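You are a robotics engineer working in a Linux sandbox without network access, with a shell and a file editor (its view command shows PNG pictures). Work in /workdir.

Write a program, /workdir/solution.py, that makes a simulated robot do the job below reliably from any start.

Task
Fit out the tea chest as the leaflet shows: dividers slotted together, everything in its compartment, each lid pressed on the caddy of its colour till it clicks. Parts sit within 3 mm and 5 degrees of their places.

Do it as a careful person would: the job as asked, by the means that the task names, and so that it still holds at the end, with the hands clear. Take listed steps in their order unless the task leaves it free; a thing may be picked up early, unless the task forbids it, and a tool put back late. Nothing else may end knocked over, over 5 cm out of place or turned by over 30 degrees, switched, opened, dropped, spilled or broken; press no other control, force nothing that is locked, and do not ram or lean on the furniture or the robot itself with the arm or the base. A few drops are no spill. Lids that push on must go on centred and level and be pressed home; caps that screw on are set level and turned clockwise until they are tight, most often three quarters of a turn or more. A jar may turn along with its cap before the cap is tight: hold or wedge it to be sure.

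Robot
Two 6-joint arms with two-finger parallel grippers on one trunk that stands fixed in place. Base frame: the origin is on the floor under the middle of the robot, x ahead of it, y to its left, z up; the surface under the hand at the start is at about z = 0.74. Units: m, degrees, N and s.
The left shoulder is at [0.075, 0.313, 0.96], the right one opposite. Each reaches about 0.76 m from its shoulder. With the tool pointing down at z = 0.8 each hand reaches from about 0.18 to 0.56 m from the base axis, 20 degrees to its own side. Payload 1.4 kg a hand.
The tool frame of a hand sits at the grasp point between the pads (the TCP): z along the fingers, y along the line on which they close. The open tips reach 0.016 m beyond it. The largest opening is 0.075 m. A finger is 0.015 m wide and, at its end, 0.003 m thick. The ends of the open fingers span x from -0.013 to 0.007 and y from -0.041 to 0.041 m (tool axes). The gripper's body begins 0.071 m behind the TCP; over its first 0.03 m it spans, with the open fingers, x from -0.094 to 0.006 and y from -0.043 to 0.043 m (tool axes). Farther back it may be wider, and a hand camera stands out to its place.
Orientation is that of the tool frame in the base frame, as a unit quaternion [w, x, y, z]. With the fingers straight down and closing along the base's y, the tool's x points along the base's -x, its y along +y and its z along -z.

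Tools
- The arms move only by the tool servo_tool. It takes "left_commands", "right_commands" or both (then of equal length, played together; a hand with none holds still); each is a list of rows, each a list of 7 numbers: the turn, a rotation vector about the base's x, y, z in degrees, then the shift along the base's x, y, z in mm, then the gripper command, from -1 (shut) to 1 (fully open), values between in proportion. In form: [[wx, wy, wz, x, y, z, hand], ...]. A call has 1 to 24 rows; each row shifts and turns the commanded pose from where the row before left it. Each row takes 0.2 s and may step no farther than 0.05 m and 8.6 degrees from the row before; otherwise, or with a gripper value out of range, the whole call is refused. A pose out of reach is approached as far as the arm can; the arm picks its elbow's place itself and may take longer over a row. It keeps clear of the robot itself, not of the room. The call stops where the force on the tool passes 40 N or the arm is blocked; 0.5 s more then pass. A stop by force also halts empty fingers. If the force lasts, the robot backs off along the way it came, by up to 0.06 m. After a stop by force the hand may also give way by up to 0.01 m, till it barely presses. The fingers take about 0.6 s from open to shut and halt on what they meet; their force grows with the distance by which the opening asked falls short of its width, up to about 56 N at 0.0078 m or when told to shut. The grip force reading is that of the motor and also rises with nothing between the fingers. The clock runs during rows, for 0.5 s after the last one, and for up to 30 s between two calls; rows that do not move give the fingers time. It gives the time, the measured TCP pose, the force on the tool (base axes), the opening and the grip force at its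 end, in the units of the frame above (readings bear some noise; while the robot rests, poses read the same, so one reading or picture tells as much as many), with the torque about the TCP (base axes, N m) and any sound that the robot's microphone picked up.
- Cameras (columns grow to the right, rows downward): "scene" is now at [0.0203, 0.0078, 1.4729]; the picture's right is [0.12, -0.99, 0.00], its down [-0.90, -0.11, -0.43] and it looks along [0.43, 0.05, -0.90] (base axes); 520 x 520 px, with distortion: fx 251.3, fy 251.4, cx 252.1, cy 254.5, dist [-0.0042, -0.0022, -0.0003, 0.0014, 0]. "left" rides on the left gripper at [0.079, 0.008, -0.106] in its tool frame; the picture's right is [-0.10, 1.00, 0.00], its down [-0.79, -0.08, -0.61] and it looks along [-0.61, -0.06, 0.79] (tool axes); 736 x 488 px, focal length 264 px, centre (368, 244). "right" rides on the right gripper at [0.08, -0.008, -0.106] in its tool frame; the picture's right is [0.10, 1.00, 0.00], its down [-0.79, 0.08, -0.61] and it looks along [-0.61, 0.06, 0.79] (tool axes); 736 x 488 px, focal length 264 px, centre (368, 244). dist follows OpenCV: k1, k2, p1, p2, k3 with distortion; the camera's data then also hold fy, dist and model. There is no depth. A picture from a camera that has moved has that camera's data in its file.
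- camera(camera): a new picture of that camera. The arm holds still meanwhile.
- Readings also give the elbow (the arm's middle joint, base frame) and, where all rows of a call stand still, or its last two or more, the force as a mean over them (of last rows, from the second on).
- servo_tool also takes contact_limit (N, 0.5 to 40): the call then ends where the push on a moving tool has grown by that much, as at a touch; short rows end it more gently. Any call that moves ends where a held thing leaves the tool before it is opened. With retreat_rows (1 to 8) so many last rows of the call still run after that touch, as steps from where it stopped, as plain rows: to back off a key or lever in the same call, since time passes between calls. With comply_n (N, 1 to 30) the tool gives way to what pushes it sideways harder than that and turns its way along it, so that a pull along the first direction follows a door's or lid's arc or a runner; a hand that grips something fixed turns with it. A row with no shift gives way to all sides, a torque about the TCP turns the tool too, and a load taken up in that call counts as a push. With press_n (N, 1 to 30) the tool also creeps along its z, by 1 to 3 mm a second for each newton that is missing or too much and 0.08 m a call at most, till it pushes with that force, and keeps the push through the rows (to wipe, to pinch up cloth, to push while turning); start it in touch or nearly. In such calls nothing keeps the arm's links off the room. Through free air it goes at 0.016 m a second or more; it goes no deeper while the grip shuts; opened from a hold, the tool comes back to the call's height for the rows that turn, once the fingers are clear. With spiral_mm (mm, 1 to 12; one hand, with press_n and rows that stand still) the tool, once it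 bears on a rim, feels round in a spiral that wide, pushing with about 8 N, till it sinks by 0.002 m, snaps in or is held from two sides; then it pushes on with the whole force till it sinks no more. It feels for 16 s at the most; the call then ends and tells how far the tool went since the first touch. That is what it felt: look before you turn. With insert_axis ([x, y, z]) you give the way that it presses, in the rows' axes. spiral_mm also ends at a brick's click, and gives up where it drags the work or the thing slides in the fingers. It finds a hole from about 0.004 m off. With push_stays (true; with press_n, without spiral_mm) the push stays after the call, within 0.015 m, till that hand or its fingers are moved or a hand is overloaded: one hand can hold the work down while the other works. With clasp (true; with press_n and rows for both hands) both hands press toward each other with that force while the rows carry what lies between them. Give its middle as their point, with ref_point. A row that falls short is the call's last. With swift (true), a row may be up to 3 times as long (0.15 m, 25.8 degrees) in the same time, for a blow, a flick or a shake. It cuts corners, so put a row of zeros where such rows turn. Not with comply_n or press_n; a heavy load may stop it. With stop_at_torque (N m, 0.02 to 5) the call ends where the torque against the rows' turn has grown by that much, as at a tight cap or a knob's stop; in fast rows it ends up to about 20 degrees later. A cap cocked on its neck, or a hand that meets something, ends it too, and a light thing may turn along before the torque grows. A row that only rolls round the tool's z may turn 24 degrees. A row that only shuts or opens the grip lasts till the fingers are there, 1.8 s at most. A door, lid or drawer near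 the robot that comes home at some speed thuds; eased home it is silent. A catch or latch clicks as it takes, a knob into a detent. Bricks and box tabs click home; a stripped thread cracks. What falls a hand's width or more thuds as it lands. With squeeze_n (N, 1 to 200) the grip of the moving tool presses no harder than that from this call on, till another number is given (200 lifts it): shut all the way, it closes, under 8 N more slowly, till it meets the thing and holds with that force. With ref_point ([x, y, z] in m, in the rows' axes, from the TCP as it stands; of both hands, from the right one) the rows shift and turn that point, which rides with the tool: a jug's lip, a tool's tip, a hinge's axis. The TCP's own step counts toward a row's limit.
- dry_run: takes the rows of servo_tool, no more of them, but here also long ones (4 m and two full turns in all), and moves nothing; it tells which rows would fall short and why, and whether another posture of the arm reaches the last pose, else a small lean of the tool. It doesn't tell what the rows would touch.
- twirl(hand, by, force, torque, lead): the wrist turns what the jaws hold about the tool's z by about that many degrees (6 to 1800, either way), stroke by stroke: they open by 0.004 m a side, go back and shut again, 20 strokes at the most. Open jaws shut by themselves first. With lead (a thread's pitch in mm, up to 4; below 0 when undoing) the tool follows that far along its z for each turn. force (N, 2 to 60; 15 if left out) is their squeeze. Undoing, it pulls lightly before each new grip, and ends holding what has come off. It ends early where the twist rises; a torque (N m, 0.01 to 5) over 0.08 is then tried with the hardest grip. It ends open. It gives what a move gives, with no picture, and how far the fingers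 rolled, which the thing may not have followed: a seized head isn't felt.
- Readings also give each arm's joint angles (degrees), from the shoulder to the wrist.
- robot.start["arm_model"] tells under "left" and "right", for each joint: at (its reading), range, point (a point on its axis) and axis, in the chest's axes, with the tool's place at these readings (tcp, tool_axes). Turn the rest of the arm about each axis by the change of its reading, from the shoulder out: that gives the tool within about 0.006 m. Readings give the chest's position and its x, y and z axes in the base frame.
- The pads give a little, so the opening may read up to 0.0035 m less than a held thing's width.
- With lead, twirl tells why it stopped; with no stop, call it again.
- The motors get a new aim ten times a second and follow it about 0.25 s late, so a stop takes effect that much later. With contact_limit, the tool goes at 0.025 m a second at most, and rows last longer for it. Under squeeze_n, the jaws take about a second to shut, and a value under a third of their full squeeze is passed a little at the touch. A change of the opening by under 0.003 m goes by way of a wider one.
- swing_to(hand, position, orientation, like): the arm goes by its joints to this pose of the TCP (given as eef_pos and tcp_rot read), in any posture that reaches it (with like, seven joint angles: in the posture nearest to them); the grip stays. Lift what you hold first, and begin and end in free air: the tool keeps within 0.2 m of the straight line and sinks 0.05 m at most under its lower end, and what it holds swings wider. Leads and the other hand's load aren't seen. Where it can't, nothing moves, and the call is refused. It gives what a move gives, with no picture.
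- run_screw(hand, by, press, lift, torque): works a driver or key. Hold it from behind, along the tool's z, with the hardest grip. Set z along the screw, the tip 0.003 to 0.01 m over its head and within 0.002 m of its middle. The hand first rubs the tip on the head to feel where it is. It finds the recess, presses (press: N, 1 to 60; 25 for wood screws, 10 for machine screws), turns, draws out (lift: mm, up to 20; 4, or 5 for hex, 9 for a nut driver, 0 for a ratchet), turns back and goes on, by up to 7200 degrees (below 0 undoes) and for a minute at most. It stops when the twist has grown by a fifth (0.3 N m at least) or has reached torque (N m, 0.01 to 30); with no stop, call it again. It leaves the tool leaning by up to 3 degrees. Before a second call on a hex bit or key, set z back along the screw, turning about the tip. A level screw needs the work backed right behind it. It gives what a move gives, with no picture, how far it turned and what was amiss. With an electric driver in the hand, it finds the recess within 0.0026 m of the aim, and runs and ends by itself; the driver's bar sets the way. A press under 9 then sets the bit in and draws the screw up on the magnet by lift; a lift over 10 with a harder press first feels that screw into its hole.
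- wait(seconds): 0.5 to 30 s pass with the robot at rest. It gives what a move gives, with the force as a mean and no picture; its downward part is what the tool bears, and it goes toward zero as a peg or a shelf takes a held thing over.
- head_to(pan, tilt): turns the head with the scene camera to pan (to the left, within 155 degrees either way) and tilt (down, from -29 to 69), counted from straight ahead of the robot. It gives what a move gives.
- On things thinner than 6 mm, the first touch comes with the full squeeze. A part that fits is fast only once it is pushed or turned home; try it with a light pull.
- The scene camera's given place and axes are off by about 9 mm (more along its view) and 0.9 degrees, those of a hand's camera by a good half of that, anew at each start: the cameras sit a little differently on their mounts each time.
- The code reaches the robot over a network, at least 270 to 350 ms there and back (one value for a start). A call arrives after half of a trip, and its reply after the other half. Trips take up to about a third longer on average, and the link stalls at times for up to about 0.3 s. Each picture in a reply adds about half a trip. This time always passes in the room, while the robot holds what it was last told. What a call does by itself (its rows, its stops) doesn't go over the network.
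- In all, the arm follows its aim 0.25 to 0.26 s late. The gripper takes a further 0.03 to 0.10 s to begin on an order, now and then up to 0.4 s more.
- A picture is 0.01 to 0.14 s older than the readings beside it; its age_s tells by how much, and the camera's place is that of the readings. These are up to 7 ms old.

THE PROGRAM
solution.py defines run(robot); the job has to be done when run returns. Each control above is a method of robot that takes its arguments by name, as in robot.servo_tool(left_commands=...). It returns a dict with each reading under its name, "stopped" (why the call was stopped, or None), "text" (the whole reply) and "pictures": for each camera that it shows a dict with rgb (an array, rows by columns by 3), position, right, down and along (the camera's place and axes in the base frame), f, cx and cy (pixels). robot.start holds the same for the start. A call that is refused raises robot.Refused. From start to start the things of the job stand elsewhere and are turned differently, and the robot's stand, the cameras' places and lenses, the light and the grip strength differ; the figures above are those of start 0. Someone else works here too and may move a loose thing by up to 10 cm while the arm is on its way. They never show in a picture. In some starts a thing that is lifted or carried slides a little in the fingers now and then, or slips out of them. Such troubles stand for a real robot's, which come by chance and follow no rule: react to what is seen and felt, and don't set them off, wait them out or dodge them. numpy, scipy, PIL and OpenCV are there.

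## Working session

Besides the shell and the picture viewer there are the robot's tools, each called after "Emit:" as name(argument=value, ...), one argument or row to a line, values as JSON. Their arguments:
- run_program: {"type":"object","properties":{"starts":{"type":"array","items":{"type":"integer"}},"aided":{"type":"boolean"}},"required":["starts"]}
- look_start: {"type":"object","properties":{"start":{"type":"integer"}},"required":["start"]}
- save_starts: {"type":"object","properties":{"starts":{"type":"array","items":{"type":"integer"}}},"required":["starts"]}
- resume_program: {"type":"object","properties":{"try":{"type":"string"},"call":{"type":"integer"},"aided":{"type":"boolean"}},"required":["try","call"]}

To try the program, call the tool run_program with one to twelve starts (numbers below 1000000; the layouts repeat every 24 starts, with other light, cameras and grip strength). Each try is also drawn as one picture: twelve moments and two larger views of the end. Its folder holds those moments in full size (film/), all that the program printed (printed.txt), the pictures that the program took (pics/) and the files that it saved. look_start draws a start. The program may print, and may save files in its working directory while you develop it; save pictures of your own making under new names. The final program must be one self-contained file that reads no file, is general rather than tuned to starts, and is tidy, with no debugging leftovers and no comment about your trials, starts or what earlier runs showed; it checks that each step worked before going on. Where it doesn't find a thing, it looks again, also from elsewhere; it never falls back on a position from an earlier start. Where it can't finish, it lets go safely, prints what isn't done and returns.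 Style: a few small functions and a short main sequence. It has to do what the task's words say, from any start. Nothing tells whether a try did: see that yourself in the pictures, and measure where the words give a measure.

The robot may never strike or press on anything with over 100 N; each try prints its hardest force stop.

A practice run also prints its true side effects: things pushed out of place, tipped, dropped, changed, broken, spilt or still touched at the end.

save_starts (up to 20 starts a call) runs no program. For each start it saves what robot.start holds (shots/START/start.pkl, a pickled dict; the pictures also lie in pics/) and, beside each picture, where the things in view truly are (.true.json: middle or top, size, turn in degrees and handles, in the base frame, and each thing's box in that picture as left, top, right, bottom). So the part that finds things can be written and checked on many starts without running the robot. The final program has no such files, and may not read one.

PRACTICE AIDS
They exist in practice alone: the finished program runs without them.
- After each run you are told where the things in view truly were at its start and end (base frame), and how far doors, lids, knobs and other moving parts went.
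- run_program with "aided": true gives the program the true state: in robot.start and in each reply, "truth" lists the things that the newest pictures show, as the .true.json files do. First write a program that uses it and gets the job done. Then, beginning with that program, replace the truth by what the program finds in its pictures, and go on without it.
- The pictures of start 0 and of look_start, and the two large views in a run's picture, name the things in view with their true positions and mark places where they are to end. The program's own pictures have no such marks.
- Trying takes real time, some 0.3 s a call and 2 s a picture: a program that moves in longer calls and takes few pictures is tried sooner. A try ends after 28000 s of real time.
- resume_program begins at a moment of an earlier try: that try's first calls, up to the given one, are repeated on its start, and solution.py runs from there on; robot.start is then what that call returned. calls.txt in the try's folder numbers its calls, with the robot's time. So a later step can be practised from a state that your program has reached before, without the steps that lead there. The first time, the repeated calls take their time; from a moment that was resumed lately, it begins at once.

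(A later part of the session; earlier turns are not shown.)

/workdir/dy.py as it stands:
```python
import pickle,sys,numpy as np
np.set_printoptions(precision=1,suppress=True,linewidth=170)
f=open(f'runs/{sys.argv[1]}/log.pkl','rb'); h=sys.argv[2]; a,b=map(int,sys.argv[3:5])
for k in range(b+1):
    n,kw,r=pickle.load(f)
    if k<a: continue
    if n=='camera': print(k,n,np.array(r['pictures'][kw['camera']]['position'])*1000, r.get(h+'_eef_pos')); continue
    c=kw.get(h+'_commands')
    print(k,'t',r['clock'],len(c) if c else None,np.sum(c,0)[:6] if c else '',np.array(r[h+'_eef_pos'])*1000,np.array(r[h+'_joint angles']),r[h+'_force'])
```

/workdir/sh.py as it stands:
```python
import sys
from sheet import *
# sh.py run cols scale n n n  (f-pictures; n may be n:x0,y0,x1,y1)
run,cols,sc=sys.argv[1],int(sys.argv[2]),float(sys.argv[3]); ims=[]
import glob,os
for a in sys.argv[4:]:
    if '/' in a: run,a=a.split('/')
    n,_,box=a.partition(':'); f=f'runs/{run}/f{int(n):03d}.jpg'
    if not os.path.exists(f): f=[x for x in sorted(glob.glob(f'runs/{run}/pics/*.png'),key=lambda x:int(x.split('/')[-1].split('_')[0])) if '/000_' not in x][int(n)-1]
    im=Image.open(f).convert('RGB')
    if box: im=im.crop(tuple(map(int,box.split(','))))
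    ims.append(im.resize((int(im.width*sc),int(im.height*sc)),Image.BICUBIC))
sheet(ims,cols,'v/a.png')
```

```bash
cd /workdir && cat src/b_shapes.py; cat zdev.py
```

```text
# ---------------------------------------------------------------- shapes

# Colours as hue, its spread, and the ranges of saturation and of brightness (table = 1).
COLOURS = {
    "brown": (25, 9, (.17, .8), (.04, .85)), "wood": (44, 6, (.35, 1.15), (.15, 1.6)),
    "green": (136, 22, (.3, 9), (.08, 9)), "yellow": (55, 7, (.85, 9), (.15, 9)),
    "red": (4, 9, (.55, 9), (.15, 9)), "blue": (211, 16, (.35, 9), (.08, 9)),
    "purple": (280, 18, (.25, 9), (.08, 9)), "pink": (-24, 13, (.2, .75), (.2, 9)),
    "amber": (41, 7, (.95, 9), (.15, 9)), "dark": (0, 999, (-1, .6), (-1, .33)),
    "white": (0, 999, (-1, .2), (.4, 9)), "honey": (39, 6, (.5, 9), (.15, 9)),
    "grey": (0, 999, (-1, .45), (-1, .52)),
}
EDGE_STEP = 3.
CIRCLE = turn(Z, np.arange(0, 360, 8))[:, :3, X]


def samples(points, along, outward, colour):
    """Edge samples as rows: point, direction, the side facing out, and the colour inside."""
    rows = np.empty((len(points), 10))
    rows[:, :3], rows[:, 3:6], rows[:, 6:9] = points, along, outward
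    rows[:, 9] = list(COLOURS).index(colour) if colour else -1
    return [rows]


def line(start, end, outward, colour=None, step=EDGE_STEP):
    span = np.subtract(end, start)
    count = int(np.clip(norm(span) / step, 2, 50))
    return samples(start + np.outer((np.arange(count) + .5) / count, span), unit(span), outward, colour)


def box_edges(eye, low, high, colour):
    """The edges of a box that show from the eye; those of its outline bear its colour."""
    corners, edges = np.array([low, high], float), []
    for along, i, j in itertools.product(range(3), (0, 1), (0, 1)):
        a, b = (along + 1) % 3, (along + 2) % 3
        ends, outward = corners.copy(), np.zeros(3)
        ends[:, a], ends[:, b] = corners[i, a], corners[j, b]
        outward[a], outward[b] = 2 * i - 1, 2 * j - 1
        ray = eye - ends.mean(0)
        widths = (ray * outward)[[a, b]] * (corners[1] - corners[0])[[b, a]] / (ray @ ray)
        if widths.min() > .012:
            edges += line(*ends, outward, step=2 * EDGE_STEP)
        elif widths.max() > 0 > widths.min():
            edges += line(*ends, outward, colour)
    return edges


def rim_edges(eye, radius, height, up, colour, cap=None, flat=True):
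    """The circle that ends a cylinder at its top (up = 1) or foot; if flat, an end face shows."""
    points, along = CIRCLE * radius + [0, 0, height], np.cross([0, 0, 1], CIRCLE)
    near = np.sum((eye - points) * CIRCLE, 1) > 0
    if not flat or (eye[Z] - height) * up <= 0:
        return samples(points[near], along[near], (0, 0, up), colour)
    return (samples(points[near], along[near], CIRCLE[near], None if cap == colour else cap)
            + samples(points[~near], along[~near], CIRCLE[~near], cap))


def wall_edges(eye, radius, low, high, colour):
    """The two straight outlines of a cylinder."""
    if norm(eye[:2]) < 1.2 * radius:
        return []
    edges, spread = [], np.arccos(radius / norm(eye[:2]))
    for angle in np.arctan2(eye[Y], eye[X]) + np.array([spread, -spread]):
        radial = np.array([np.cos(angle), np.sin(angle), 0])
        edges += line(radial * radius + [0, 0, low], radial * radius + [0, 0, high], radial, colour)
    return edges


def chest_edges(eye, colour):
    edges = box_edges(eye, (-64.85, -149, 0), (64.85, 149, 45.2), colour)
    if -65 - eye[X] > .25 * norm(eye) ** 2 / 200:
        corners = np.array([(-65.6, y, z) for y, z in ((-40, 11.6), (40, 11.6), (40, 34.7), (-40, 34.7))])
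        for start, end in zip(corners, np.roll(corners, 1, 0)):
            edges += line(start, end, (start + end) / 2 - corners.mean(0), "wood")
    return edges


def long_edges(eye, colour):
    return box_edges(eye, (-141.5, -2, 0), (141.5, 2, 38), colour)


def short_edges(eye, colour):
    return box_edges(eye, (-57.5, -2, 0), (57.5, 2, 38), colour)


def carton_edges(eye, colour):
    return box_edges(eye, (-23.3, -23.3, 0), (23.3, 23.3, 57.8), colour)


def lid_edges(eye, colour):
    return (wall_edges(eye, 23.75, 0, 15, colour) + rim_edges(eye, 23.7, -.6, -1, colour, colour)
            + rim_edges(eye, 23.15, 15.3, 1, colour, colour))


def tin_edges(eye, colour):
    """A caddy's body, with the label round its waist."""
    return (rim_edges(eye, 22.9, 1.2, -1, colour) + wall_edges(eye, 23, 1, 10, colour)
            + rim_edges(eye, 23, 11.65, 1, colour, flat=False) + wall_edges(eye, 23, 12, 33, None)
            + rim_edges(eye, 23, 33.45, -1, colour, flat=False) + wall_edges(eye, 23, 34, 48, colour))


def caddy_edges(eye, colour):
    return (tin_edges(eye, colour) + rim_edges(eye, 23, 48.8, 1, colour, flat=False)
            + wall_edges(eye, 21.5, 50, 58, None) + rim_edges(eye, 19.65, 59.5, 1, None, "dark"))


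def closed_caddy_edges(eye, colour):
    return (tin_edges(eye, colour) + wall_edges(eye, 23.75, 50, 65, colour)
            + rim_edges(eye, 23.15, 65.3, 1, colour, colour))


def jar_edges(eye, colour):
    body, cap, top, label, radius, crown = colour, colour, colour, [], 20.35, (19.85, 57.1)
    if colour == "amber":
        body, cap, top, radius, crown = "honey", "dark", "grey", 20, (19.35, 57.4)
        label = rim_edges(eye, 21.2, 11.9, 1, body, flat=False) + rim_edges(eye, 21.2, 30.2, -1, body, flat=False)
    return (rim_edges(eye, 21, 1.2, -1, body, body) + wall_edges(eye, 21.2, 1, 11, body) + label
            + wall_edges(eye, 21.2, 12, 30, None) + wall_edges(eye, 21.2, 31, 41, body)
            + rim_edges(eye, radius, 45.3, -1, cap, flat=False) + wall_edges(eye, radius, 46, 56, cap)
            + rim_edges(eye, *crown, 1, top, top))


# Each kind's edges, its size, and whether it is round. Its origin is the middle of its foot.
KINDS = {
    "chest": (chest_edges, (130, 298, 45), False),
    "long divider": (long_edges, (283, 4, 38), False),
    "short divider": (short_edges, (115, 4, 38), False),
    "carton": (carton_edges, (47, 47, 58), False),
    "caddy": (caddy_edges, (46, 46, 60), True),
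    "lid": (lid_edges, (48, 48, 16), True),
    "closed caddy": (closed_caddy_edges, (48, 48, 66), True),
    "jar": (jar_edges, (42, 42, 58), True),
}

# A finger's cross-sections: place along the tool's z, back edge along x, thickness.
FINGER = np.array([(16, -3, 2.9), (0, -17, 5.7), (-10.6, -28, 7.6), (-36, -53, 18.3),
                   (-46.5, -71, 22.6), (-58, -94, 23.5), (-70, -94, 24)])
FINGER_FRONT = 6.9
FULL_OPENING = 75.


def finger_sections(opening):
    """The corners of both fingers' cross-sections, as [finger, section, corner, xyz]."""
    return np.array([[[(x, side * (opening / 2 + y), z)
                       for x in (FINGER_FRONT, back) for y in (0, thickness)]
                      for z, back, thickness in FINGER] for side in (-1, 1)])


def finger_edges(opening):
    """The fingers' outlines as their own camera sees them."""
    edges = []
    for side, finger in zip((-1, 1), finger_sections(opening)):
        edges += line(finger[0, 1], finger[2, 1], (0, side, 0), "dark", 2)
        edges += line(finger[2, 1], finger[4, 1], (0, side, 0), "dark")
        edges += line((-14.5, side * opening / 2, 3), (-46, side * (opening / 2 + 2.2), -28),
                      (0, -side, 0), "dark")
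    return edges


def hand_points(opening):
    """Points on the fingers, the gripper's body, the wrist and the camera, in the tool frame."""
    sections = finger_sections(opening)
    tips = [sections[:, 0] + share * (sections[:, 1] - sections[:, 0]) for share in (.3, .6)]
    sections = np.concatenate([np.stack(tips, 1), sections, (sections[:, 2:3] + sections[:, 3:4]) / 2], 1)
    middles = (sections[:, :, :2] + sections[:, :, 2:]) / 2
    body = grid((-94, -44, 7), (-44, 0, 44), (-71, -100))
    wrist = grid((-76, -12), (-32, 32), (-150, -200))
    camera = grid([66], (-22, 22), (-98, -128)), grid([94], (-22, 0, 22), (-98, -113, -128))
    return np.vstack([sections.reshape(-1, 3), middles.reshape(-1, 3), *map(np.transpose, (body, wrist, *camera))])


def hand_solids(tool, opening):
    """Boxes that hold a hand, to tell what it hides and where another hand cannot go."""
    boxes = [((-44, 0, -86), (51, 45, 17)), ((-44, 0, -170), (34, 34, 70)), ((45, 0, -116), (50, 22, 18))]
    for (tip, _, _), (root, back, thickness) in zip(FINGER[:-1], FINGER[1:]):
        boxes += [(((FINGER_FRONT + back) / 2, side * (opening + thickness) / 2, (tip + root) / 2),
                   ((FINGER_FRONT - back) / 2, thickness / 2, (tip - root) / 2)) for side in (-1, 1)]
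    return [(tool @ shift(*at), np.array(half), False) for at, half in boxes]


import pickle, time, traceback
_out = open('out.txt', 'w'); _clock = [0, 0, 0]; _last = [None, None]
np.set_printoptions(precision=2, suppress=True, linewidth=200)
def LOG(*a):
    print('[%d p%d t%d]' % tuple(_clock), *['%.2f' % x if isinstance(x, float) else x for x in a], file=_out, flush=True)
class Recorder:
    def __init__(s, robot):
        s._r = robot; s.start = robot.start; s.Refused = robot.Refused; s.f = open('log.pkl', 'wb'); s.put('start', {}, robot.start)
    def put(s, name, kw, r):
        r = dict(r)
        if r.get('pictures'): r['pictures'] = {c: {k: v for k, v in p.items() if k != 'rgb' or name == 'start'} for c, p in r['pictures'].items()}
        pickle.dump((name, kw, r), s.f); s.f.flush()
    def __getattr__(s, name):
        def call(**kw):
            r = getattr(s._r, name)(**kw); _last[0] = r; _clock[0] += 1; _clock[1] += name == 'camera'; _clock[2] = r.get('clock', _clock[2]); s.put(name, kw, r)
            if name != 'camera':
                extra = [l for l in r['text'].split('\n') if not l.startswith(('clock', 'left_', 'right_', 'chest ', 'head ', 'left joints', 'right joints', 'stops so far'))]
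                if extra: LOG('TEXT', *extra)
            return r
        return call
_run = run
def run(robot):
    t, c = time.time(), time.process_time(); _last[1] = robot.start
    try: _run(Recorder(robot))
    except Exception: LOG(traceback.format_exc()); print(traceback.format_exc()[-300:])
    LOG('real', time.time() - t, 'cpu', time.process_time() - c)
_shown = [None, 0]
def SHOW(view, fit, text):
    if _shown[0] is not view: _shown[:] = [view, 0, view.rgb[:, :, ::-1].copy()]
    im = _shown[2]; _shown[1] += 1
    if hasattr(fit, 'debug'):
        px, n, fo, w, sh, miss = fit.debug
        for u, ww, s, m in zip(px + view.centre, w, sh, miss):
            if s: cv2.circle(im, tuple(np.round(u * 8).astype(int).tolist()), 5, (0, 255, 0) if ww > 0 and abs(m) < .8 else (255, 0, 255), -1, cv2.LINE_AA, 3)
    cv2.putText(im, 'p%d %s q%.2f' % (_clock[1], text, fit.quality), (3, 15 * _shown[1]), 0, .5, (0, 255, 255))
    cv2.imwrite('f%03d.jpg' % _clock[1], im)

def TRUTH(tag, bench, thing):
    rel = untwist(inv(bench.chest.pose) @ thing.pose)
    T = [t for t in (_last[0].get('truth') or []) if t['name'].startswith({'amber': 'honey', 'white': 'creamer', 'wood': 'long'}.get(thing.colour, thing.colour)) or t['name'] == 'long divider']
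    LOG('TRUTH', tag, thing, rel, [(t['name'], t['centre'], t['yaw'], t['tilt']) for t in T])
def MODE(slots):
    return slots
_withdraw = withdraw
def withdraw(bench):
    _withdraw(bench)
    for s in bench.slots:
        if s.filled(): LOG('FINAL', s, untwist(inv(bench.chest.pose @ s.place) @ s.part.pose))
```

```bash
cd /workdir && python3 sh.py 038_start188 2 2.2 158:230,130,530,400 160:230,130,530,400 175:230,130,530,400 198:230,130,530,400; sed -n 1,200p src/e_survey.py
```

```text
# ---------------------------------------------------------------- getting to know the place

def find_chest(robot):
    """The chest, roughly, as the scene camera sees it."""
    picture = robot.camera(camera="scene")["pictures"]["scene"]
    view = View(picture, camera_pose(picture), white_of(picture["rgb"])).patch()
    chest = Thing("chest", "brown")
    fits = [Fit(view, chest.edges, start, start, (60, 60, 8, 1, 1, 5))
            for start in shift(*grid((430, 570), (-150, 0, 150)), TABLE)]
    best = max(fits, key=lambda fit: fit.quality)
    LOG('scene chest', untwist(best.pose), best.quality)
    if best.quality < .4:
        raise Setback("the chest is not to be seen")
    chest.pose = shift(*best.pose[:2, 3], TABLE) @ turn(Z, heading_of(best.pose))
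    return chest


def vantages(arm, chest, lowest=CRUISE + 10):
    """Many tool poses that the arm reaches, well above the table and short of the leaflet."""
    bearing, out, height, aim, tilt, roll = RANDOM.uniform(
        (-75, 200, lowest + 15, -100, -20, -15), (40, 600, 1030, 100, 50, 15), (6000, 6)).T
    tools = (shift(*shoulder(arm.side)[:2], height) @ turn(Z, arm.side * bearing) @ shift(x=out)
             @ pointing(aim, tilt) @ turn(X, roll))
    tools = tools[arm.joints_for(tools)[1] > 6]
    points = apply(tools, hand_points(FULL_OPENING)[::3])
    middle = place_of(chest.pose)
    return tools[(points[..., Z].min(1) > lowest) & (points[..., X].min(1) > 150)
                 & (points[..., X].max(1) < middle[X] + 130)
                 & (abs(points[..., Y] - middle[Y]).max(1) < 530)
                 & ((points[..., Y] * arm.side).min(1) > -150)]


def in_sight(arm, tools, points, margin=15):
    """For each tool pose, which points the open hand's camera would show."""
    picture = arm.robot.start["pictures"][arm.name]
    view = View(picture, np.eye(4), 1.)
    view.cover(inv(arm.mount), FULL_OPENING, 2 * margin)
    view.covered[:margin] = view.covered[:, :margin] = view.covered[:, -margin:] = 255
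    return view.shows(view.project(points, inv(tools @ arm.mount)))


def find_fingers(arm, view):
    """Sets the camera's place on the hand by the look of the fingers."""
    start = view.pose @ inv(arm.given_mount)
    fit = Fit(view.uncovered(), lambda eye: finger_edges(arm.opening), start, view.pose, (5, 5, 6, .4, .4, .4))
    LOG('fingers', arm.name, fit.offset, fit.support)
    return fit.support, inv(fit.pose) @ view.pose


def adjust(arms, chest, sightings):
    """Finds the arms' errors and the chest's pose that best explain where it was seen."""
    size = len(ERROR_SPREAD)
    first = np.array([*chest.pose[:2, 3], heading_of(chest.pose)])

    def unpack(values):
        x, y, heading = first + values[-3:]
        return values[:-3].reshape(-1, size), shift(x, y, TABLE) @ turn(Z, heading)

    def misses(values):
        errors, pose = unpack(values)
        result = [(errors / ERROR_SPREAD).ravel(), values[-3:] / [30, 30, 5]]
        for arm, error in zip(arms, errors):
            if sightings[arm]:
                joints, seen = map(np.array, zip(*sightings[arm]))
                miss = untwist(inv(arm.tool_at(joints, error)) @ pose @ inv(arm.mount @ seen))
                miss = miss / [1.5, 1.5, 1.5, .3, .3, .3]
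                result.append((miss / (1 + (miss / 3) ** 2) ** .25).ravel())
        return np.concatenate(result)

    solution = least_squares(misses, np.concatenate([arm.error for arm in arms] + [np.zeros(3)]))
    errors, chest.pose = unpack(solution.x)
    for arm, error in zip(arms, errors):
        arm.error = error


def calibrate(arms, chest):
    """Shows each hand's camera the chest from several postures. Returns the pictures."""
    sightings, views = {arm: [] for arm in arms}, []
    corners = np.transpose(grid((-65, 0, 65), (-149, -75, 0, 75, 149), (0, 45)))
    for arm in arms:
        visited, mounts = [], []
        while len(sightings[arm]) < 6 and len(visited) < 10:
            tools = vantages(arm, chest, CRUISE + (10 if len(sightings[arm]) > 1 else 40))
            shown = in_sight(arm, tools, apply(chest.pose, corners), 25).mean(1)
            distance = norm(place_of(tools @ arm.mount) - place_of(chest.pose))
            joints = arm.joints_for(tools)[0]
            novelty = np.min([norm((joints - other) * [2, 2, 2, 1.5, 1, .5])
                              for other in visited or [joints]], 0)
            choice = np.argmax(np.minimum(novelty, 110) + 500 * shown - np.maximum(distance, 300) * .8)
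            visited.append(joints[choice])
            arm.travel(tools[choice])
            view = arm.look()
            mounts.append(find_fingers(arm, view))
            arm.mount = max(mounts, key=lambda mount: mount[0])[1]
            view.pose = arm.tool @ arm.mount
            view.cover(arm.tool, arm.opening)
            turns = 4.5 if len(sightings[arm]) < 2 else 2
            fit = Fit(view, chest.edges, chest.pose, view.pose, (12, 12, 12, turns, turns, turns))
            fit = Fit(view, chest.edges, fit.pose, fit.pose, (6, 6, 10, 3, 3, 3))
            views.append(view)
            if fit.quality > .7 and fit.shown > .6:
                sightings[arm].append((arm.joints, inv(view.pose) @ fit.pose))
                adjust(arms, chest, sightings)
                LOG('calib', arm.name, shown[choice], distance[choice], fit.quality, fit.shown)
        LOG('error', arm.name, arm.error, place_of(arm.mount) - place_of(arm.given_mount), untwist(chest.pose))
        if len(sightings[arm]) < 4:
            raise Setback(f"the {arm.name} camera does not make out the chest")
        arm.park()
    for view in views:
        view.pose = view.arm.tool_at(view.joints) @ view.arm.mount
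    return views


def survey(arms, chest, spots, views=()):
    """Takes pictures until each of the spots has been seen twice from near by."""
    def coverage(arm, tools):
        rays = place_of(tools @ arm.mount)[:, None] - spots
        steepness = unit(rays)[..., Z]
        return (in_sight(arm, tools, spots) * ramp(norm(rays), 520, 340)
                * ramp(steepness, .4, .65) * ramp(steepness, 1.02, .94))

    views = list(views)
    wanted = np.full(len(spots), 1.7)
    for view in views:
        wanted -= coverage(view.arm, view.arm.tool_at(view.joints[None]))[0]
    for arm in arms:
        own = (spots[:, Y] - chest.pose[Y, 3] / 2) * arm.side > 0
        if not own.any():
            continue
        tools = vantages(arm, chest)
        offered = coverage(arm, tools) * own
        for _ in range(6):
            effort = norm(arm.joints_for(tools)[0] - arm.joints) * 2e-4 * own.sum()
            gain = np.minimum(offered, np.maximum(wanted, 0)).sum(1) - effort
            choice = np.argmax(gain)
            LOG('survey', arm.name, gain[choice], np.maximum(wanted, 0)[own].sum())
            if gain[choice] < .015 * own.sum():
                break
            arm.travel(tools[choice])
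            views.append(arm.look())
            wanted -= coverage(arm, tools[choice:choice + 1])[0]
            offered[norm(place_of(tools) - place_of(tools[choice])) < 50] = 0
        arm.park()
    return views


def table_spots(chest):
    x, y = grid(np.arange(-215, 300, 35), np.arange(-525, 526, 35))
    spots = np.stack([x, y, np.full(len(x), 30)], 1)
    return spots[(x < 200) | (abs(y) > 190)] + place_of(chest.pose)
```

View /workdir/v/a.png

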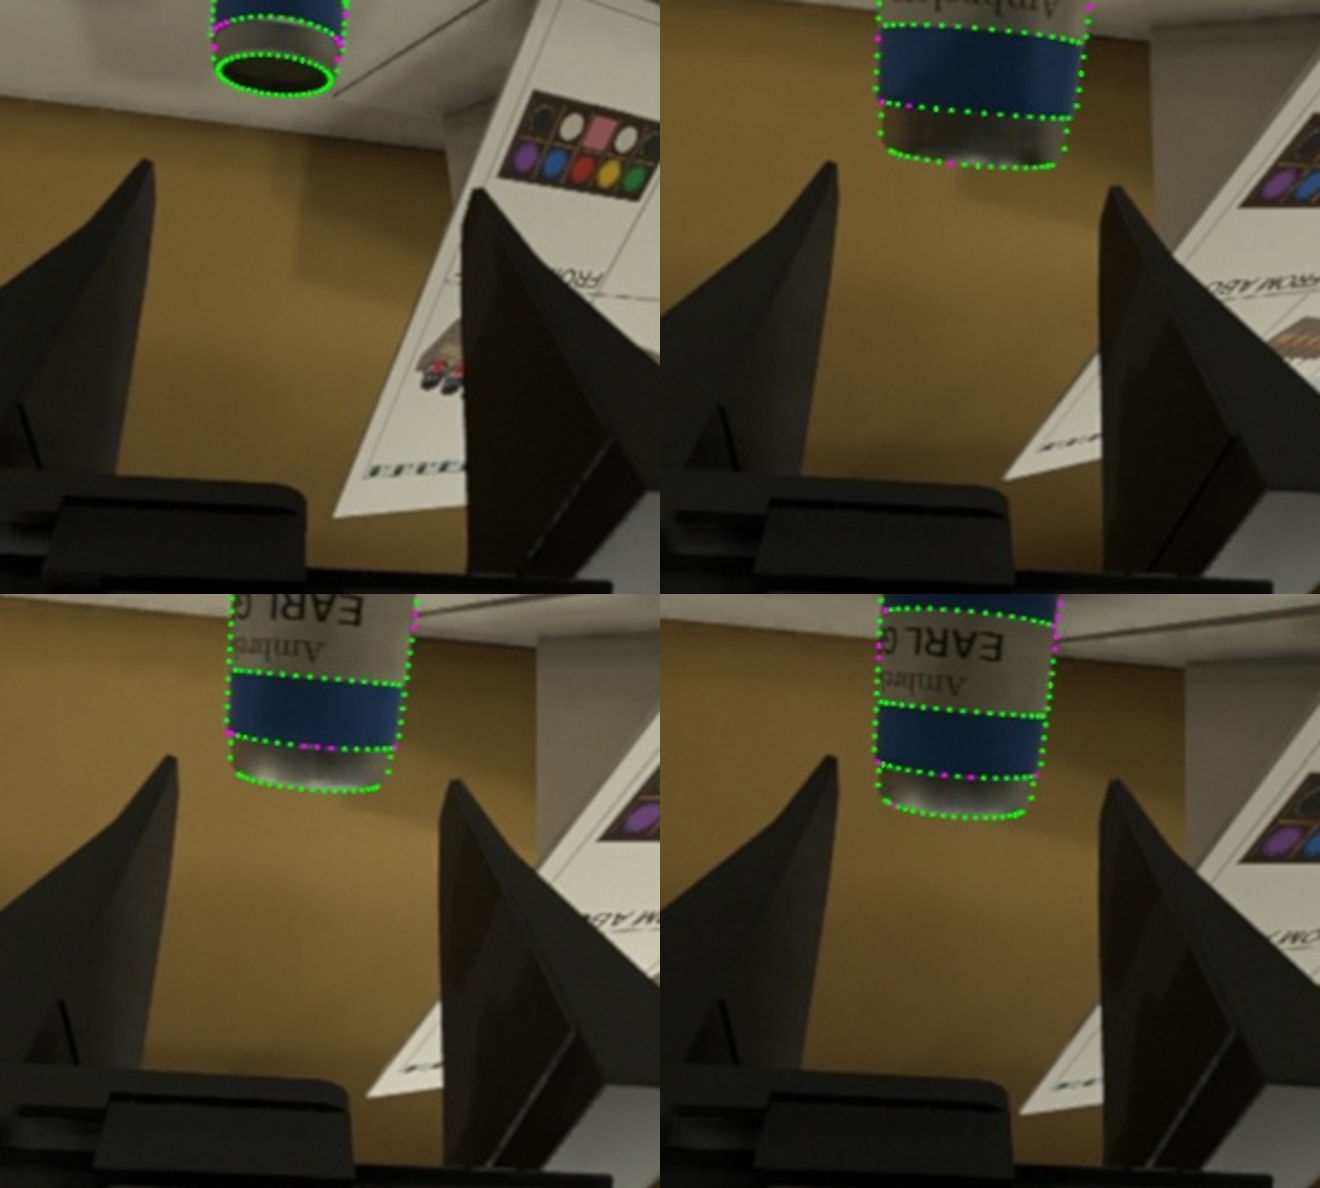

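```bash
cd /workdir && cat src/a_geometry.py | sed -n 95,183p; grep -h " error " runs/038_start188/out.txt | sed -E "s/  +/ /g"; grep -h " error " runs/038_start202/out.txt | sed -E "s/  +/ /g"; cat mock2.py
```

```text
def step_between(a, b):
    """The shift and the rotation vector, in base axes, that lead from pose a to pose b."""
    return np.concatenate([place_of(b) - place_of(a), untwist(b @ inv(a))[..., 3:]], -1)


def stepped(pose, step):
    return shift(*(place_of(pose) + step[:3])) @ twist([0, 0, 0, *step[3:]]) \
        @ shift(*-place_of(pose)) @ pose


def heading_of(pose):
    return np.degrees(np.arctan2(pose[..., Y, X], pose[..., X, X]))


def lean_of(pose):
    return np.degrees(np.arccos(np.clip(pose[..., Z, Z], -1, 1)))


def grid(*axes):
    """All combinations of the values, as one flat array for each axis."""
    return [values.ravel() for values in np.meshgrid(*axes, indexing="ij")]


def pointing(heading, tilt):
    """The tool's attitude with the fingers tilted from straight down toward a heading."""
    return turn(Z, heading) @ turn(Y, 180. - np.asarray(tilt))


# ---------------------------------------------------------------- kinematics

LOWEST = np.array([-148., -88, 2, -88, 2, -118])
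HIGHEST = np.array([173., 118, 175, 85, 178, 118])
UPPER_ARM, FOREARM, WRIST = 264., np.hypot(60, 245), 74.
ELBOW_BEND = np.degrees(np.arctan2(60, 245))
HAND = (44., 0., 166.3)


def shoulder(side):
    return np.array([60., 300. * side, 960.])


def elbow(side, joints):
    q = np.moveaxis(joints, -1, 0)
    return (shift(*shoulder(side)) @ turn(Z, -side * q[0]) @ shift(x=20)
            @ turn(Y, q[1]) @ shift(z=UPPER_ARM) @ turn(Y, q[2]))


def forward(side, joints):
    q = np.moveaxis(joints, -1, 0)
    return (elbow(side, joints) @ shift(-60, 0, 245) @ turn(Y, q[3]) @ shift(z=WRIST)
            @ turn(X, -side * q[4]) @ turn(Y, q[5]) @ turn(X, 90. * side) @ shift(*HAND))


def skeleton(side, joints):
    """Points inside the forearm and the hand."""
    forearm = np.array([(0., 0, 0)] + [(-60, 0, z) for z in (60, 120, 180, 245)])
    hand = np.array([(-44., 0, -210), (-44, 0, -166), (-44, 0, -125), (60, 0, -112),
                     (-60, 0, -80), (-20, 0, -70), (-5, 0, -15)])
    return np.concatenate([apply(elbow(side, joints), forearm), apply(forward(side, joints), hand)], -2)


def arm_gap(side, joints, other_joints):
    """How near an arm comes to the other one, in each of its postures."""
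    return norm(skeleton(side, joints)[..., None, :] - skeleton(-side, other_joints)).min((-1, -2))


def inverse(side, tool):
    """Joint angles for the tool pose(s), and by how many mm the arm could stretch farther."""
    wrist = place_of(tool @ inv(shift(*HAND))) - shoulder(side)
    bearing = np.degrees(np.arctan2(wrist[..., Y], wrist[..., X]))
    m = turn(Z, -bearing) @ tool @ turn(X, -90. * side)
    pitch = np.arctan2(-side * m[..., 0, 1], -side * m[..., 2, 1]) % (2 * np.pi)
    swing = np.arccos(np.clip(m[..., 1, 1], -1, 1))
    roll = np.arctan2(-side * m[..., 1, 0], side * m[..., 1, 2])
    out = norm(wrist[..., :2]) - 20 - WRIST * np.sin(pitch)
    up = wrist[..., Z] - WRIST * np.cos(pitch)
    span = np.hypot(out, up)
    cosine = (span ** 2 - UPPER_ARM ** 2 - FOREARM ** 2) / (2 * UPPER_ARM * FOREARM)
    bend = np.arccos(np.clip(cosine, -1, 1))
    lift = np.arctan2(out, up) - np.arctan2(FOREARM * np.sin(bend),
                                            UPPER_ARM + FOREARM * np.cos(bend))
    bend += np.radians(ELBOW_BEND)
    rest = np.degrees([lift, bend, pitch - lift - bend, swing, roll])
    return np.stack([-side * bearing, *rest], -1), UPPER_ARM + FOREARM - span


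def jacobian(side, joints):
    """The tool's shift and turn for one degree of each joint, as columns."""
    return step_between(forward(side, joints), forward(side, joints + .01 * np.eye(6))).T / .01
[16 p8 t29] error left [ 0. -0.45 -0.11 1.31 0.51 -2.53 0.24 -0.17 -0.11 -0.16 -0.06 0.01 0.03 0. -1.88 0.08 -0.41 -0. ] [ 4.01 3.91 -3.63] [557.8 -13.52 740. 0. 0. 0.19]
[30 p15 t57] error right [ 0.32 -0.12 -0.91 -6.62 -1.31 0.51 0.01 -0.02 0.05 0.01 -0.1 0. -15.61 -0.82 0.15 -0.11 -0.49 0. ] [-5.8 -2.6 3.2] [577.28 -6.65 740. 0. 0. 0.82]
[15 p7 t30] error left [-0. 0.04 -0.11 -1.89 -0.12 1.19 0.29 -0.18 -0.16 -0.06 -0.49 0. -0.01 -0. 0.87 -0.01 -0.79 -0. ] [ 1.48 -6.25 -0.15] [520.98 31.88 740. 0. 0. 0.21]
[28 p13 t56] error right [ 0.02 -0.24 0.17 -2.31 -0.3 -0.58 -0.42 -0.09 -0.02 -0.04 -0.06 0. -0.06 -0.79 0.99 -0.05 -0.7 0. ] [ 6.6 -1.74 -6.21] [520.77 32.8 740. 0. 0. 0.11]
from mock import *
import dev
exec(open('src/z_main.py').read(),dev.__dict__)
L=pickle.load(open('layouts.pkl','rb')); start=readlog('010_start0')[0][2]
def layout(k):
    T={(t['name'],tuple(np.round(t['centre'],2))):t for t in L[k]}
    for f in glob.glob(f'shots/{k}/pics/*.true.json'):
        j=json.load(open(f)); j=j if isinstance(j,list) else [v for v in j.values() if isinstance(v,list) and v and isinstance(v[0],dict)][0]
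        for t in j:
            if not any(n==t['name'] and norm(np.array(c)-t['centre'])<.02 for n,c in T): T[t['name'],tuple(np.round(t['centre'],2))]=t
    out=[]
    for t in T.values():
        th=thing_of(t)
        if not th: continue
        if th.kind=='lid': th.pose=shift(*th.pose[:2,3],t['foot_top_z'][0]*1000+(4 if t['tilt'] else 0))
        if t['tilt']>60: th.pose=th.middle()@turn(X,90)@shift(z=-th.size[2]/2)
        out.append(th)
    for tea,w in pickle.load(open('lids.pkl','rb'))[k].items():
        if not any(str(t)==tea+' lid' for t in out): out.append(Thing('lid',tea,shift(*w,740)))
    return out
def go(k):
    R=Mock(start); dev.Fit=FakeFit; dev.FRICTION[:]=0; dev.SOFTNESS[:]=0; b=dev.Bench(R); b.parts=layout(k)
    ld=b.part('long divider','wood'); b.chest=Thing('chest','brown',shift(ld.pose[0,3]+25.5,ld.pose[1,3]-213,740)); c=place_of(b.chest.pose)
    b.bounds=c+np.array([[-232,-600,0],[485,600,1000]])
    for a in b.arms: a.white=np.ones(3)
    ev=[]; cur=[None]
    R.width=lambda n:cur[0].size[1]-1
    def take(bench,arm,plan):
        cur[0]=plan.thing; _take(bench,arm,plan); ev.append('%s%d(%d%s)'%(arm.name[0],180-lean_of(arm.tool),arm.joints_for(arm.tool)[1],'@%d'%inv(arm.load[1])[0,3] if 'long' in plan.thing.kind else ''))
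    def let_go(bench,arm,stowed=False):
        ev.append('>%d(%d) '%(180-lean_of(arm.tool),arm.joints_for(arm.tool)[1])); _let(bench,arm,stowed)
    _take,_let,_press=dev.take,dev.let_go,dev.Arm.press; dev.take,dev.let_go=take,let_go
    dev.Arm.press=lambda s,f:setattr(s,'clicked',True)
    def search(th): raise KeyError
    b.search=search; t=time.process_time(); out=[]
    for a in b.arms: a.park()
    b.ready=lambda s:s.kind!='lid' or any(p.stowed and (p.kind,p.colour)==('caddy',s.colour) for p in b.parts)
    for s in b.slots[:int(os.environ.get('N',20))]:
        ev.clear()
        try: ok=dev.fill(b,s)
        except (KeyError,IndexError): ok=None
        if ok is None and not any((p.kind,p.colour)==(s.kind,s.colour) and not p.stowed for p in b.parts): continue
        out.append(('' if ok else '**')+s.colour[:2]+s.kind[:2]+':'+''.join(ev).strip().replace(' ',','))
    print(k,c[:2].round(),' '.join(out),'calls',R.calls,'pics',R.pics,'rows',R.rows,'cpu %d'%(time.process_time()-t),flush=True)
    dev.take,dev.let_go,dev.Arm.press=_take,_let,_press
VERB[0]=int(os.environ.get('V',0))
for k in sys.argv[1:]: go(int(k))
```

```bash
cd /workdir && for d in runs/02[5-9]_* runs/03*_*; do [ -f $d/out.txt ] && grep -h -e " take " -e gripped -e SETBACK $d/out.txt | sed -E 's/([0-9])\.[0-9]*/\1/g; s/  +/ /g; s/\[ /[/g; s/ p[0-9]+ t[0-9]+\]/]/' | awk -v d=$(basename $d) '/ take /{ if (p) print d, line; p=0; for(i=1;i<=NF;i++) if($i=="tilt" && $(i+1)>=56) p=1; line=$0; n=0; next} p&&n<2{line=line" | "substr($0,index($0,$2),38); n++} END{if(p) print d,line}'; done | sed -E 's/ -?[0-9]+ -?[0-9]+ -?[0-9]+ ?\]/]/' | cut -c1-175
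```

```text
033_start121 [268] take red caddy right 18 tilt 59 60 at [710 -532 738] | gripped red caddy 44 [-0 -0 -3 -0 -0 0
033_start122 [214] take green caddy right 33 tilt 71 72 at [809 -370 737] | gripped green caddy 41 [0 0 0 -0 -0 -0 | SETBACK the green caddy has slipped ou
033_start122 [234] take green caddy right 33 tilt 71 72 at [803 -394 737] | gripped green caddy 41 [0 1 2 0 -0 -0 
033_start123 [346] take blue caddy right 20 tilt 64 65 at [772 -361 738] | gripped blue caddy 44 [1 -0 1 -0 -0 -0
033_start125 [320] take blue caddy right 21 tilt 64 65 at [776 -174 738] | gripped blue caddy 45 [-0 0 -3 0 0 -0]
033_start128 [240] take yellow caddy right 33 tilt 71 72 at [797 -437 737] | gripped yellow caddy 41 [1 0 2 -0 -0 0
033_start130 [234] take green caddy right 24 tilt 64 65 at [788 -296 736] | gripped green caddy 44 [-0 0 -2 0 0 0]
033_start130 [648] take pink carton left 21 tilt 64 65 at [743 500 738] | gripped pink carton 46 [0 0 1 0 -0 0]
033_start132 [281] take red caddy right 30 tilt 69 70 at [795 -429 738] | gripped red caddy 41 [0 0 0 -0 -0 0]
033_start135 [318] take purple caddy right 29 tilt 69 70 at [760 -532 736] | gripped purple caddy 41 [0 -0 0 0 -0 -
033_start139 [272] take yellow caddy right 19 tilt 59 60 at [701 -609 740] | gripped yellow caddy 44 [-1 0 -4 0 0 0
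033_start139 [313] take red caddy right 20 tilt 64 65 at [797 -387 738] | gripped red caddy 44 [0 -1 -0 -0 -0 0]
033_start164 [438] take blue caddy right 34 tilt 64 65 at [785 -314 738] | SETBACK something holds the right hand
033_start164 [452] take blue caddy right 37 tilt 69 70 at [789 -316 737] | gripped blue caddy 41 [0 -1 -2 -0 0 -0
033_start164 [853] take white jar left 15 tilt 60 60 at [780 308 736] | gripped white jar 40 [0 -0 -0 0 -0 0]
036_start191 [72] take white jar right 26 tilt 71 72 at [385 3 740] | gripped white jar 39 [-0 -0 -0 -0 0 0 
036_start215 [75] take white jar right 23 tilt 70 70 at [385 2 739] | gripped white jar 39 [0 0 -2 -0 0 -0]
038_start170 [222] take green caddy right 31 tilt 71 72 at [806 -368 737] | gripped green caddy 42 [1 -1 -1 0 -0 0
038_start176 [295] take yellow caddy right 32 tilt 71 72 at [793 -433 741] | gripped yellow caddy 41 [0 0 2 -0 0 0]
038_start183 [368] take purple caddy right 29 tilt 69 70 at [760 -530 738] | gripped purple caddy 41 [1 -0 2 -0 -0 
038_start187 [262] take yellow caddy right 18 tilt 59 60 at [702 -610 741] | SETBACK something holds the right hand
038_start187 [273] take yellow caddy right 19 tilt 59 60 at [702 -611 741] | gripped yellow caddy 44 [1 -0 4 -0 -0 
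038_start187 [311] take red caddy right 20 tilt 64 65 at [795 -390 740] | gripped red caddy 44 [0 -0 -0 -0 0 -0]
038_start188 [441] take blue caddy right 35 tilt 69 70 at [782 -315 737] | gripped blue caddy 0 [0 0 -0 -0 -0 0] | SETBACK the blue caddy was missed
038_start188 [479] take blue caddy right 52 tilt 71 72 at [802 -306 738] | SETBACK something holds the right hand | SETBACK no blue caddy is within reach
038_start188 [535] take blue caddy right 54 tilt 70 72 at [803 -306 737] | SETBACK something holds the right hand | SETBACK no blue caddy is within reach
038_start188 [863] take white jar left 15 tilt 60 60 at [781 310 738] | gripped white jar 39 [1 0 2 -0 -0 0]
038_start196 [379] take white jar right 22 tilt 70 70 at [375 62 740] | gripped white jar 39 [0 0 0 0 -0 -0]
038_start202 [262] take green caddy right 22 tilt 64 65 at [784 -296 737] | gripped green caddy 44 [0 -0 -2 0 -0 0 | SETBACK the green caddy has slipped ou
038_start202 [594] take pink carton left 19 tilt 64 65 at [742 499 737] | gripped pink carton 46 [1 0 -0 0 -0 0]
038_start239 [365] take white jar right 22 tilt 70 70 at [386 68 739] | gripped white jar 39 [0 0 0 0 -0 0]
```

```bash
cd /workdir && python3 dy.py 038_start188 right 477 494 | cut -c1-200; python3 dy.py 038_start188 right 534 545 | cut -c1-200;  awk '{n=substr($1,2)+0} n>=479&&n<=492' runs/038_start188/out.txt | sed -E "s/  +/ /g" | cut -c1-150
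```

```text
477 t 801.5 2 [0. 0. 0. 0. 0. 0.] [ 703.3 -312.7  838.5] [-0.9 67.1  0.  40.4 30.3 90.9 -0.4] [4.9, -0.9, 2.0]
478 camera [ 572.7 -316.4  863.7] None
479 camera [ 572.7 -316.3  863.7] None
480 t 806.0 11 [  0.3 -22.5   3.5  82.   -3.3 -43.1] [ 781.2 -316.5  777.6] [-2.  85.3  0.  30.5  2.2 86.7 -2.3] [12.1, -0.4, -2.3]
481 t 807.3 2 [ 0. -0.  0.  0.  0.  0.] [ 781.4 -316.8  776.5] [-2.  85.3  0.  31.   1.4 86.7 -2.3] [11.3, -0.1, -2.0]
482 camera [ 650.6 -328.9  754.9] None
483 camera [ 650.6 -328.9  754.9] None
484 t 809.6 1 [ 0.2 -2.3  2.2  7.1  0.2 10.8] [ 785.4 -312.5  775.9] [-2.  87.2  0.  28.1  1.2 84.6 -3.1] [14.5, -0.6, -7.1]
485 t 810.8 1 [ 0.2 -1.4  0.7  3.5 -3.3 11.3] [ 793.1 -318.5  796.6] [-2.7 86.   0.  28.1 -0.3 83.3 -3.4] [-3.4, 0.2, 1.0]
486 t 811.9 1 [ 0.   0.9  0.2 -2.6  3.3 -4.2] [ 791.2 -315.3  801.6] [-2.5 83.8  0.  31.4 -1.4 83.3 -3.4] [-10.8, 0.1, 2.0]
487 t 813.1 1 [ 0.1  0.9  0.2 -1.1  0.8 -8.2] [ 791.2 -313.7  793.2] [-2.5 86.3  0.  27.6  0.9 83.1 -3.5] [-2.1, 0.0, 0.7]
488 t 814.2 1 [-0.   0.3 -0.3 -1.1 -2.4 -1.5] [ 788.5 -316.4  789.5] [-2.7 85.9  0.  28.6  0.9 83.  -3.5] [-0.1, 0.1, -0.7]
489 t 816.0 4 [ -0.1   0.7   0.1  -2.1   2.6 -27.1] [ 792.3 -314.6  776.5] [-2.5 89.1  0.  26.1 -1.2 83.1 -3.4] [1.7, -0.4, 1.9]
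490 t 817.1 1 [-0.   0.8 -0.1 -1.9  0.2 -2.1] [ 791.9 -314.4  780. ] [-2.5 88.   0.  27.7 -1.9 83.  -3.4] [-4.7, 0.5, 2.7]
491 t 818.3 1 [-0.   0.9 -0.1 -1.6  0.1 -4.9] [ 781.4 -316.5  751.2] [-2.6 91.6  0.  23.5  3.2 83.4 -3.5] [-10.1, 0.5, 3.0]
492 t 819.5 1 [  0.    2.6  -0.1  -7.1  -0.6 -18.3] [ 777.6 -315.2  744.8] [-2.5 93.9  0.  18.7  7.7 83.7 -3.5] [-4.3, 0.2, 2.8]
493 t 823.1 13 [  0.    0.   -0.3  -8.8  -3.6 114. ] [ 772.9 -317.   877.7] [-2.7 70.4  0.  38.3  8.6 83.6 -3.5] [-18.9, 1.0, 0.6]
494 t 824.4 2 [0. 0. 0. 0. 0. 0.] [ 769.4 -316.9  865.7] [-2.7 71.2  0.  38.4  9.4 83.6 -3.5] [-17.4, 0.6, 0.7]
534 camera [ 579.6 -325.9  869.4] None
535 camera [ 579.5 -325.9  869.3] None
536 t 906.6 10 [  1.5 -19.8   0.1  75.2  -2.5 -55.3] [ 778.  -314.3  769.6] [-1.6 85.8  0.  30.4  2.8 87.2 -2.3] [13.9, -0.8, -3.6]
537 t 908.0 2 [-0.  0.  0.  0.  0.  0.] [ 778.2 -314.3  769.1] [-1.6 85.8  0.  30.6  2.4 87.2 -2.3] [11.5, 0.2, -1.7]
538 camera [ 646.8 -325.9  750.4] None
539 camera [ 646.8 -325.9  750.4] None
540 t 910.4 1 [-0.6 -3.3 -3.4 11.3  0.9 16.4] [ 792.1 -316.6  796.5] [-1.  85.5  0.  28.6  0.2 91.  -1. ] [10.2, -1.0, -2.3]
541 t 911.5 1 [ 0.1  0.3 -0.7 -0.3  2.8 -4.3] [ 792.1 -311.5  791.8] [-0.5 87.   0.  26.2  1.6 91.7 -0.2] [7.4, 0.3, 0.4]
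542 t 912.8 1 [-0.2 -0.  -0.5 -0.4 -3.1 -0.6] [ 791.7 -312.9  794.1] [-0.5 85.2  0.  30.  -1.2 92.3  0. ] [14.7, -0.6, -4.0]
543 t 913.9 1 [ 0.1 -1.8 -0.   3.1 -1.5 13.7] [ 791.9 -314.6  796.9] [-0.6 84.3  0.  31.8 -2.7 92.2 -0.1] [-1.4, 0.4, -0.8]
544 t 916.5 9 [ 0.  -0.7  0.1 -2.7 -0.1 80.5] [ 795.  -313.9  890.8] [-0.6 75.2  0.  30.4  5.7 92.2 -0.1] [-4.4, -0.4, 1.5]
545 t 917.9 2 [-0.  0. -0.  0.  0.  0.] [ 794.5 -315.1  888.6] [-0.7 75.2  0.  30.7  5.7 92.2 -0.1] [9.8, -0.2, -0.3]
[479 p173 t801] sight blue caddy [ 2.77 0.76 -0.9 -0.41 0.27 4.49] q 0.91 0.83 shown 1.00
[479 p173 t801] take blue caddy right 52.02 tilt 71.14 72.00 at [ 802.82 -306.78 738.11 -0.47 0.79 -15.79]
[481 p173 t807] move right 10 miss [ -3.8 -1.58 -19.31 0.1 2.2 0.36] F [11.3, -0.1, -2.0]
[483 p175 t807] sight blue caddy [13.82 -0.53 -4.45 0.06 -0.56 3.24] q 0.74 0.80 shown 0.91
[484 p175 t809] nudge [-13.72 4.26 -15.09 -0.1 1.69 -0.9 ]
[485 p175 t810] nudge [-7.25 -1.72 6.24 -0.04 -1.17 -0.13]
[486 p175 t811] nudge [-9.11 -0.8 11.29 -0.08 -1.18 -0.22]
[487 p175 t813] nudge [-8.89 0.79 2.66 0.01 -0.35 0.17]
[488 p175 t814] nudge [-11.19 0.33 -1.2 0.09 0.42 0.16]
[489 p175 t816] move right 3 miss [ 1.91 0.18 3.58 0.03 -1.01 0.21] F [1.7, -0.4, 1.9]
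[490 p175 t817] nudge [-8.5 0.32 7.13 0.04 -1.17 0.2 ]
[492 p175 t819] nudge [-20.37 -0.93 -29.56 0.01 5.12 -0.42]
[492 p175 t819] SETBACK something holds the right hand up
```

```bash
cd /workdir && for d in runs/033_* runs/038_*; do echo -n "$(basename $d) $(( ${d##*start} % 24 )) "; grep -h " error right" $d/out.txt | head -1 | sed -E "s/[][]/ /g; s/  +/ /g" | awk '{print "q",$6,$7,$8,$9,$10,$11,"base",$18,$19,$20,"mount",$24,$25,$26,"chest",$27}'; done
```

```text
033_start121 1 q 0.26 -0.33 -0.07 1.34 1.06 -1.61 base -3.19 -0.02 -1.04 mount -3.51 3.42 5.82 chest 503.15
033_start122 2 q 0.1 -0.12 -0.08 0.8 -0.24 2.4 base -1.18 0.93 -0.06 mount 1.27 -3.64 0.11 chest 508.45
033_start123 3 q 0.55 -0.55 -0.05 -1.84 1.79 2.86 base -8.04 -0.14 -0. mount -0.52 1.12 0.01 chest 512.13
033_start125 5 q 0.08 -0.49 0.28 1.68 1.09 3.06 base -2.34 -0.41 -1.47 mount 7.47 1.62 -3.39 chest 503.15
033_start128 8 q -0.06 -0.25 0.13 0.51 -0.33 -0.04 base -1.94 -0.29 -0.58 mount 3.72 -7.45 -1.62 chest 507.99
033_start130 10 q 0. -0.18 0.01 -2.23 -0.19 -0.33 base -0.73 -0.51 1.14 mount 2.46 4.82 4.84 chest 521.09
033_start132 12 q 0.04 -0.09 -0.24 -0.95 2.25 -2.35 base 6.99 1.24 0.69 mount -4.83 -7.34 1.09 chest 527.35
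033_start135 15 q 0.01 -0.19 0.09 2.61 -0.7 3.17 base -2.08 -0.91 -1.39 mount -8.97 -1.85 6.89 chest 497.95
033_start139 19 q 0.32 -0.6 0.02 4.71 1.17 1.29 base 14.81 -0.28 -3.56 mount 4.8 2.95 -1.31 chest 558.25
033_start164 20 q 0.35 -0.44 -0.26 -6.71 -1.52 0.9 base -13.87 -0.76 -1.24 mount -0.36 -5. 2. chest 575.91
038_start170 2 q 0.22 0.01 -0.09 0.78 -0.41 1.98 base -0.79 0.25 -0.37 mount 2.27 5.61 4.51 chest 507.
038_start176 8 q 0.18 -0.43 0.25 0.54 -0.08 0.65 base -2.82 -0.59 -0.57 mount 6.58 -0.78 -7.23 chest 507.17
038_start181 13 q -0.02 -0.4 -0.09 0.32 0.86 -3.5 base 9.17 0.95 -0.51 mount 0.97 1.16 4.92 chest 522.01
038_start183 15 q 0.06 0.14 0.07 2.36 -0.62 3.61 base -3.46 -1.03 0.9 mount -5.05 1.26 3.76 chest 498.39
038_start184 16 q -0.21 -0.64 0.11 3.58 -1.38 1.99 base 0.96 -1.46 -1.96 mount -2.63 4.51 -3.53 chest 498.28
038_start187 19 q 0.16 -0.34 -0.47 4.77 1.03 1.1 base 14.02 0.33 -3.55 mount -2.29 -0.66 0.74 chest 559.53
038_start188 20 q 0.32 -0.12 -0.91 -6.62 -1.31 0.51 base -15.61 -0.82 0.15 mount -5.8 -2.6 3.2 chest 577.28
038_start196 4 q 0.29 -0.35 -0.16 0.5 1.5 -0.58 base -2.85 -0.67 -0.56 mount -1.82 3.05 1.71 chest 507.87
038_start202 10 q 0.02 -0.24 0.17 -2.31 -0.3 -0.58 base -0.06 -0.79 0.99 mount 6.6 -1.74 -6.21 chest 520.77
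038_start239 23 q -0.02 -0.48 -0.4 -2.11 -1.81 -1.38 base -1.39 -0.02 -0.07 mount 1.37 2.97 12.09 chest 519.6
```

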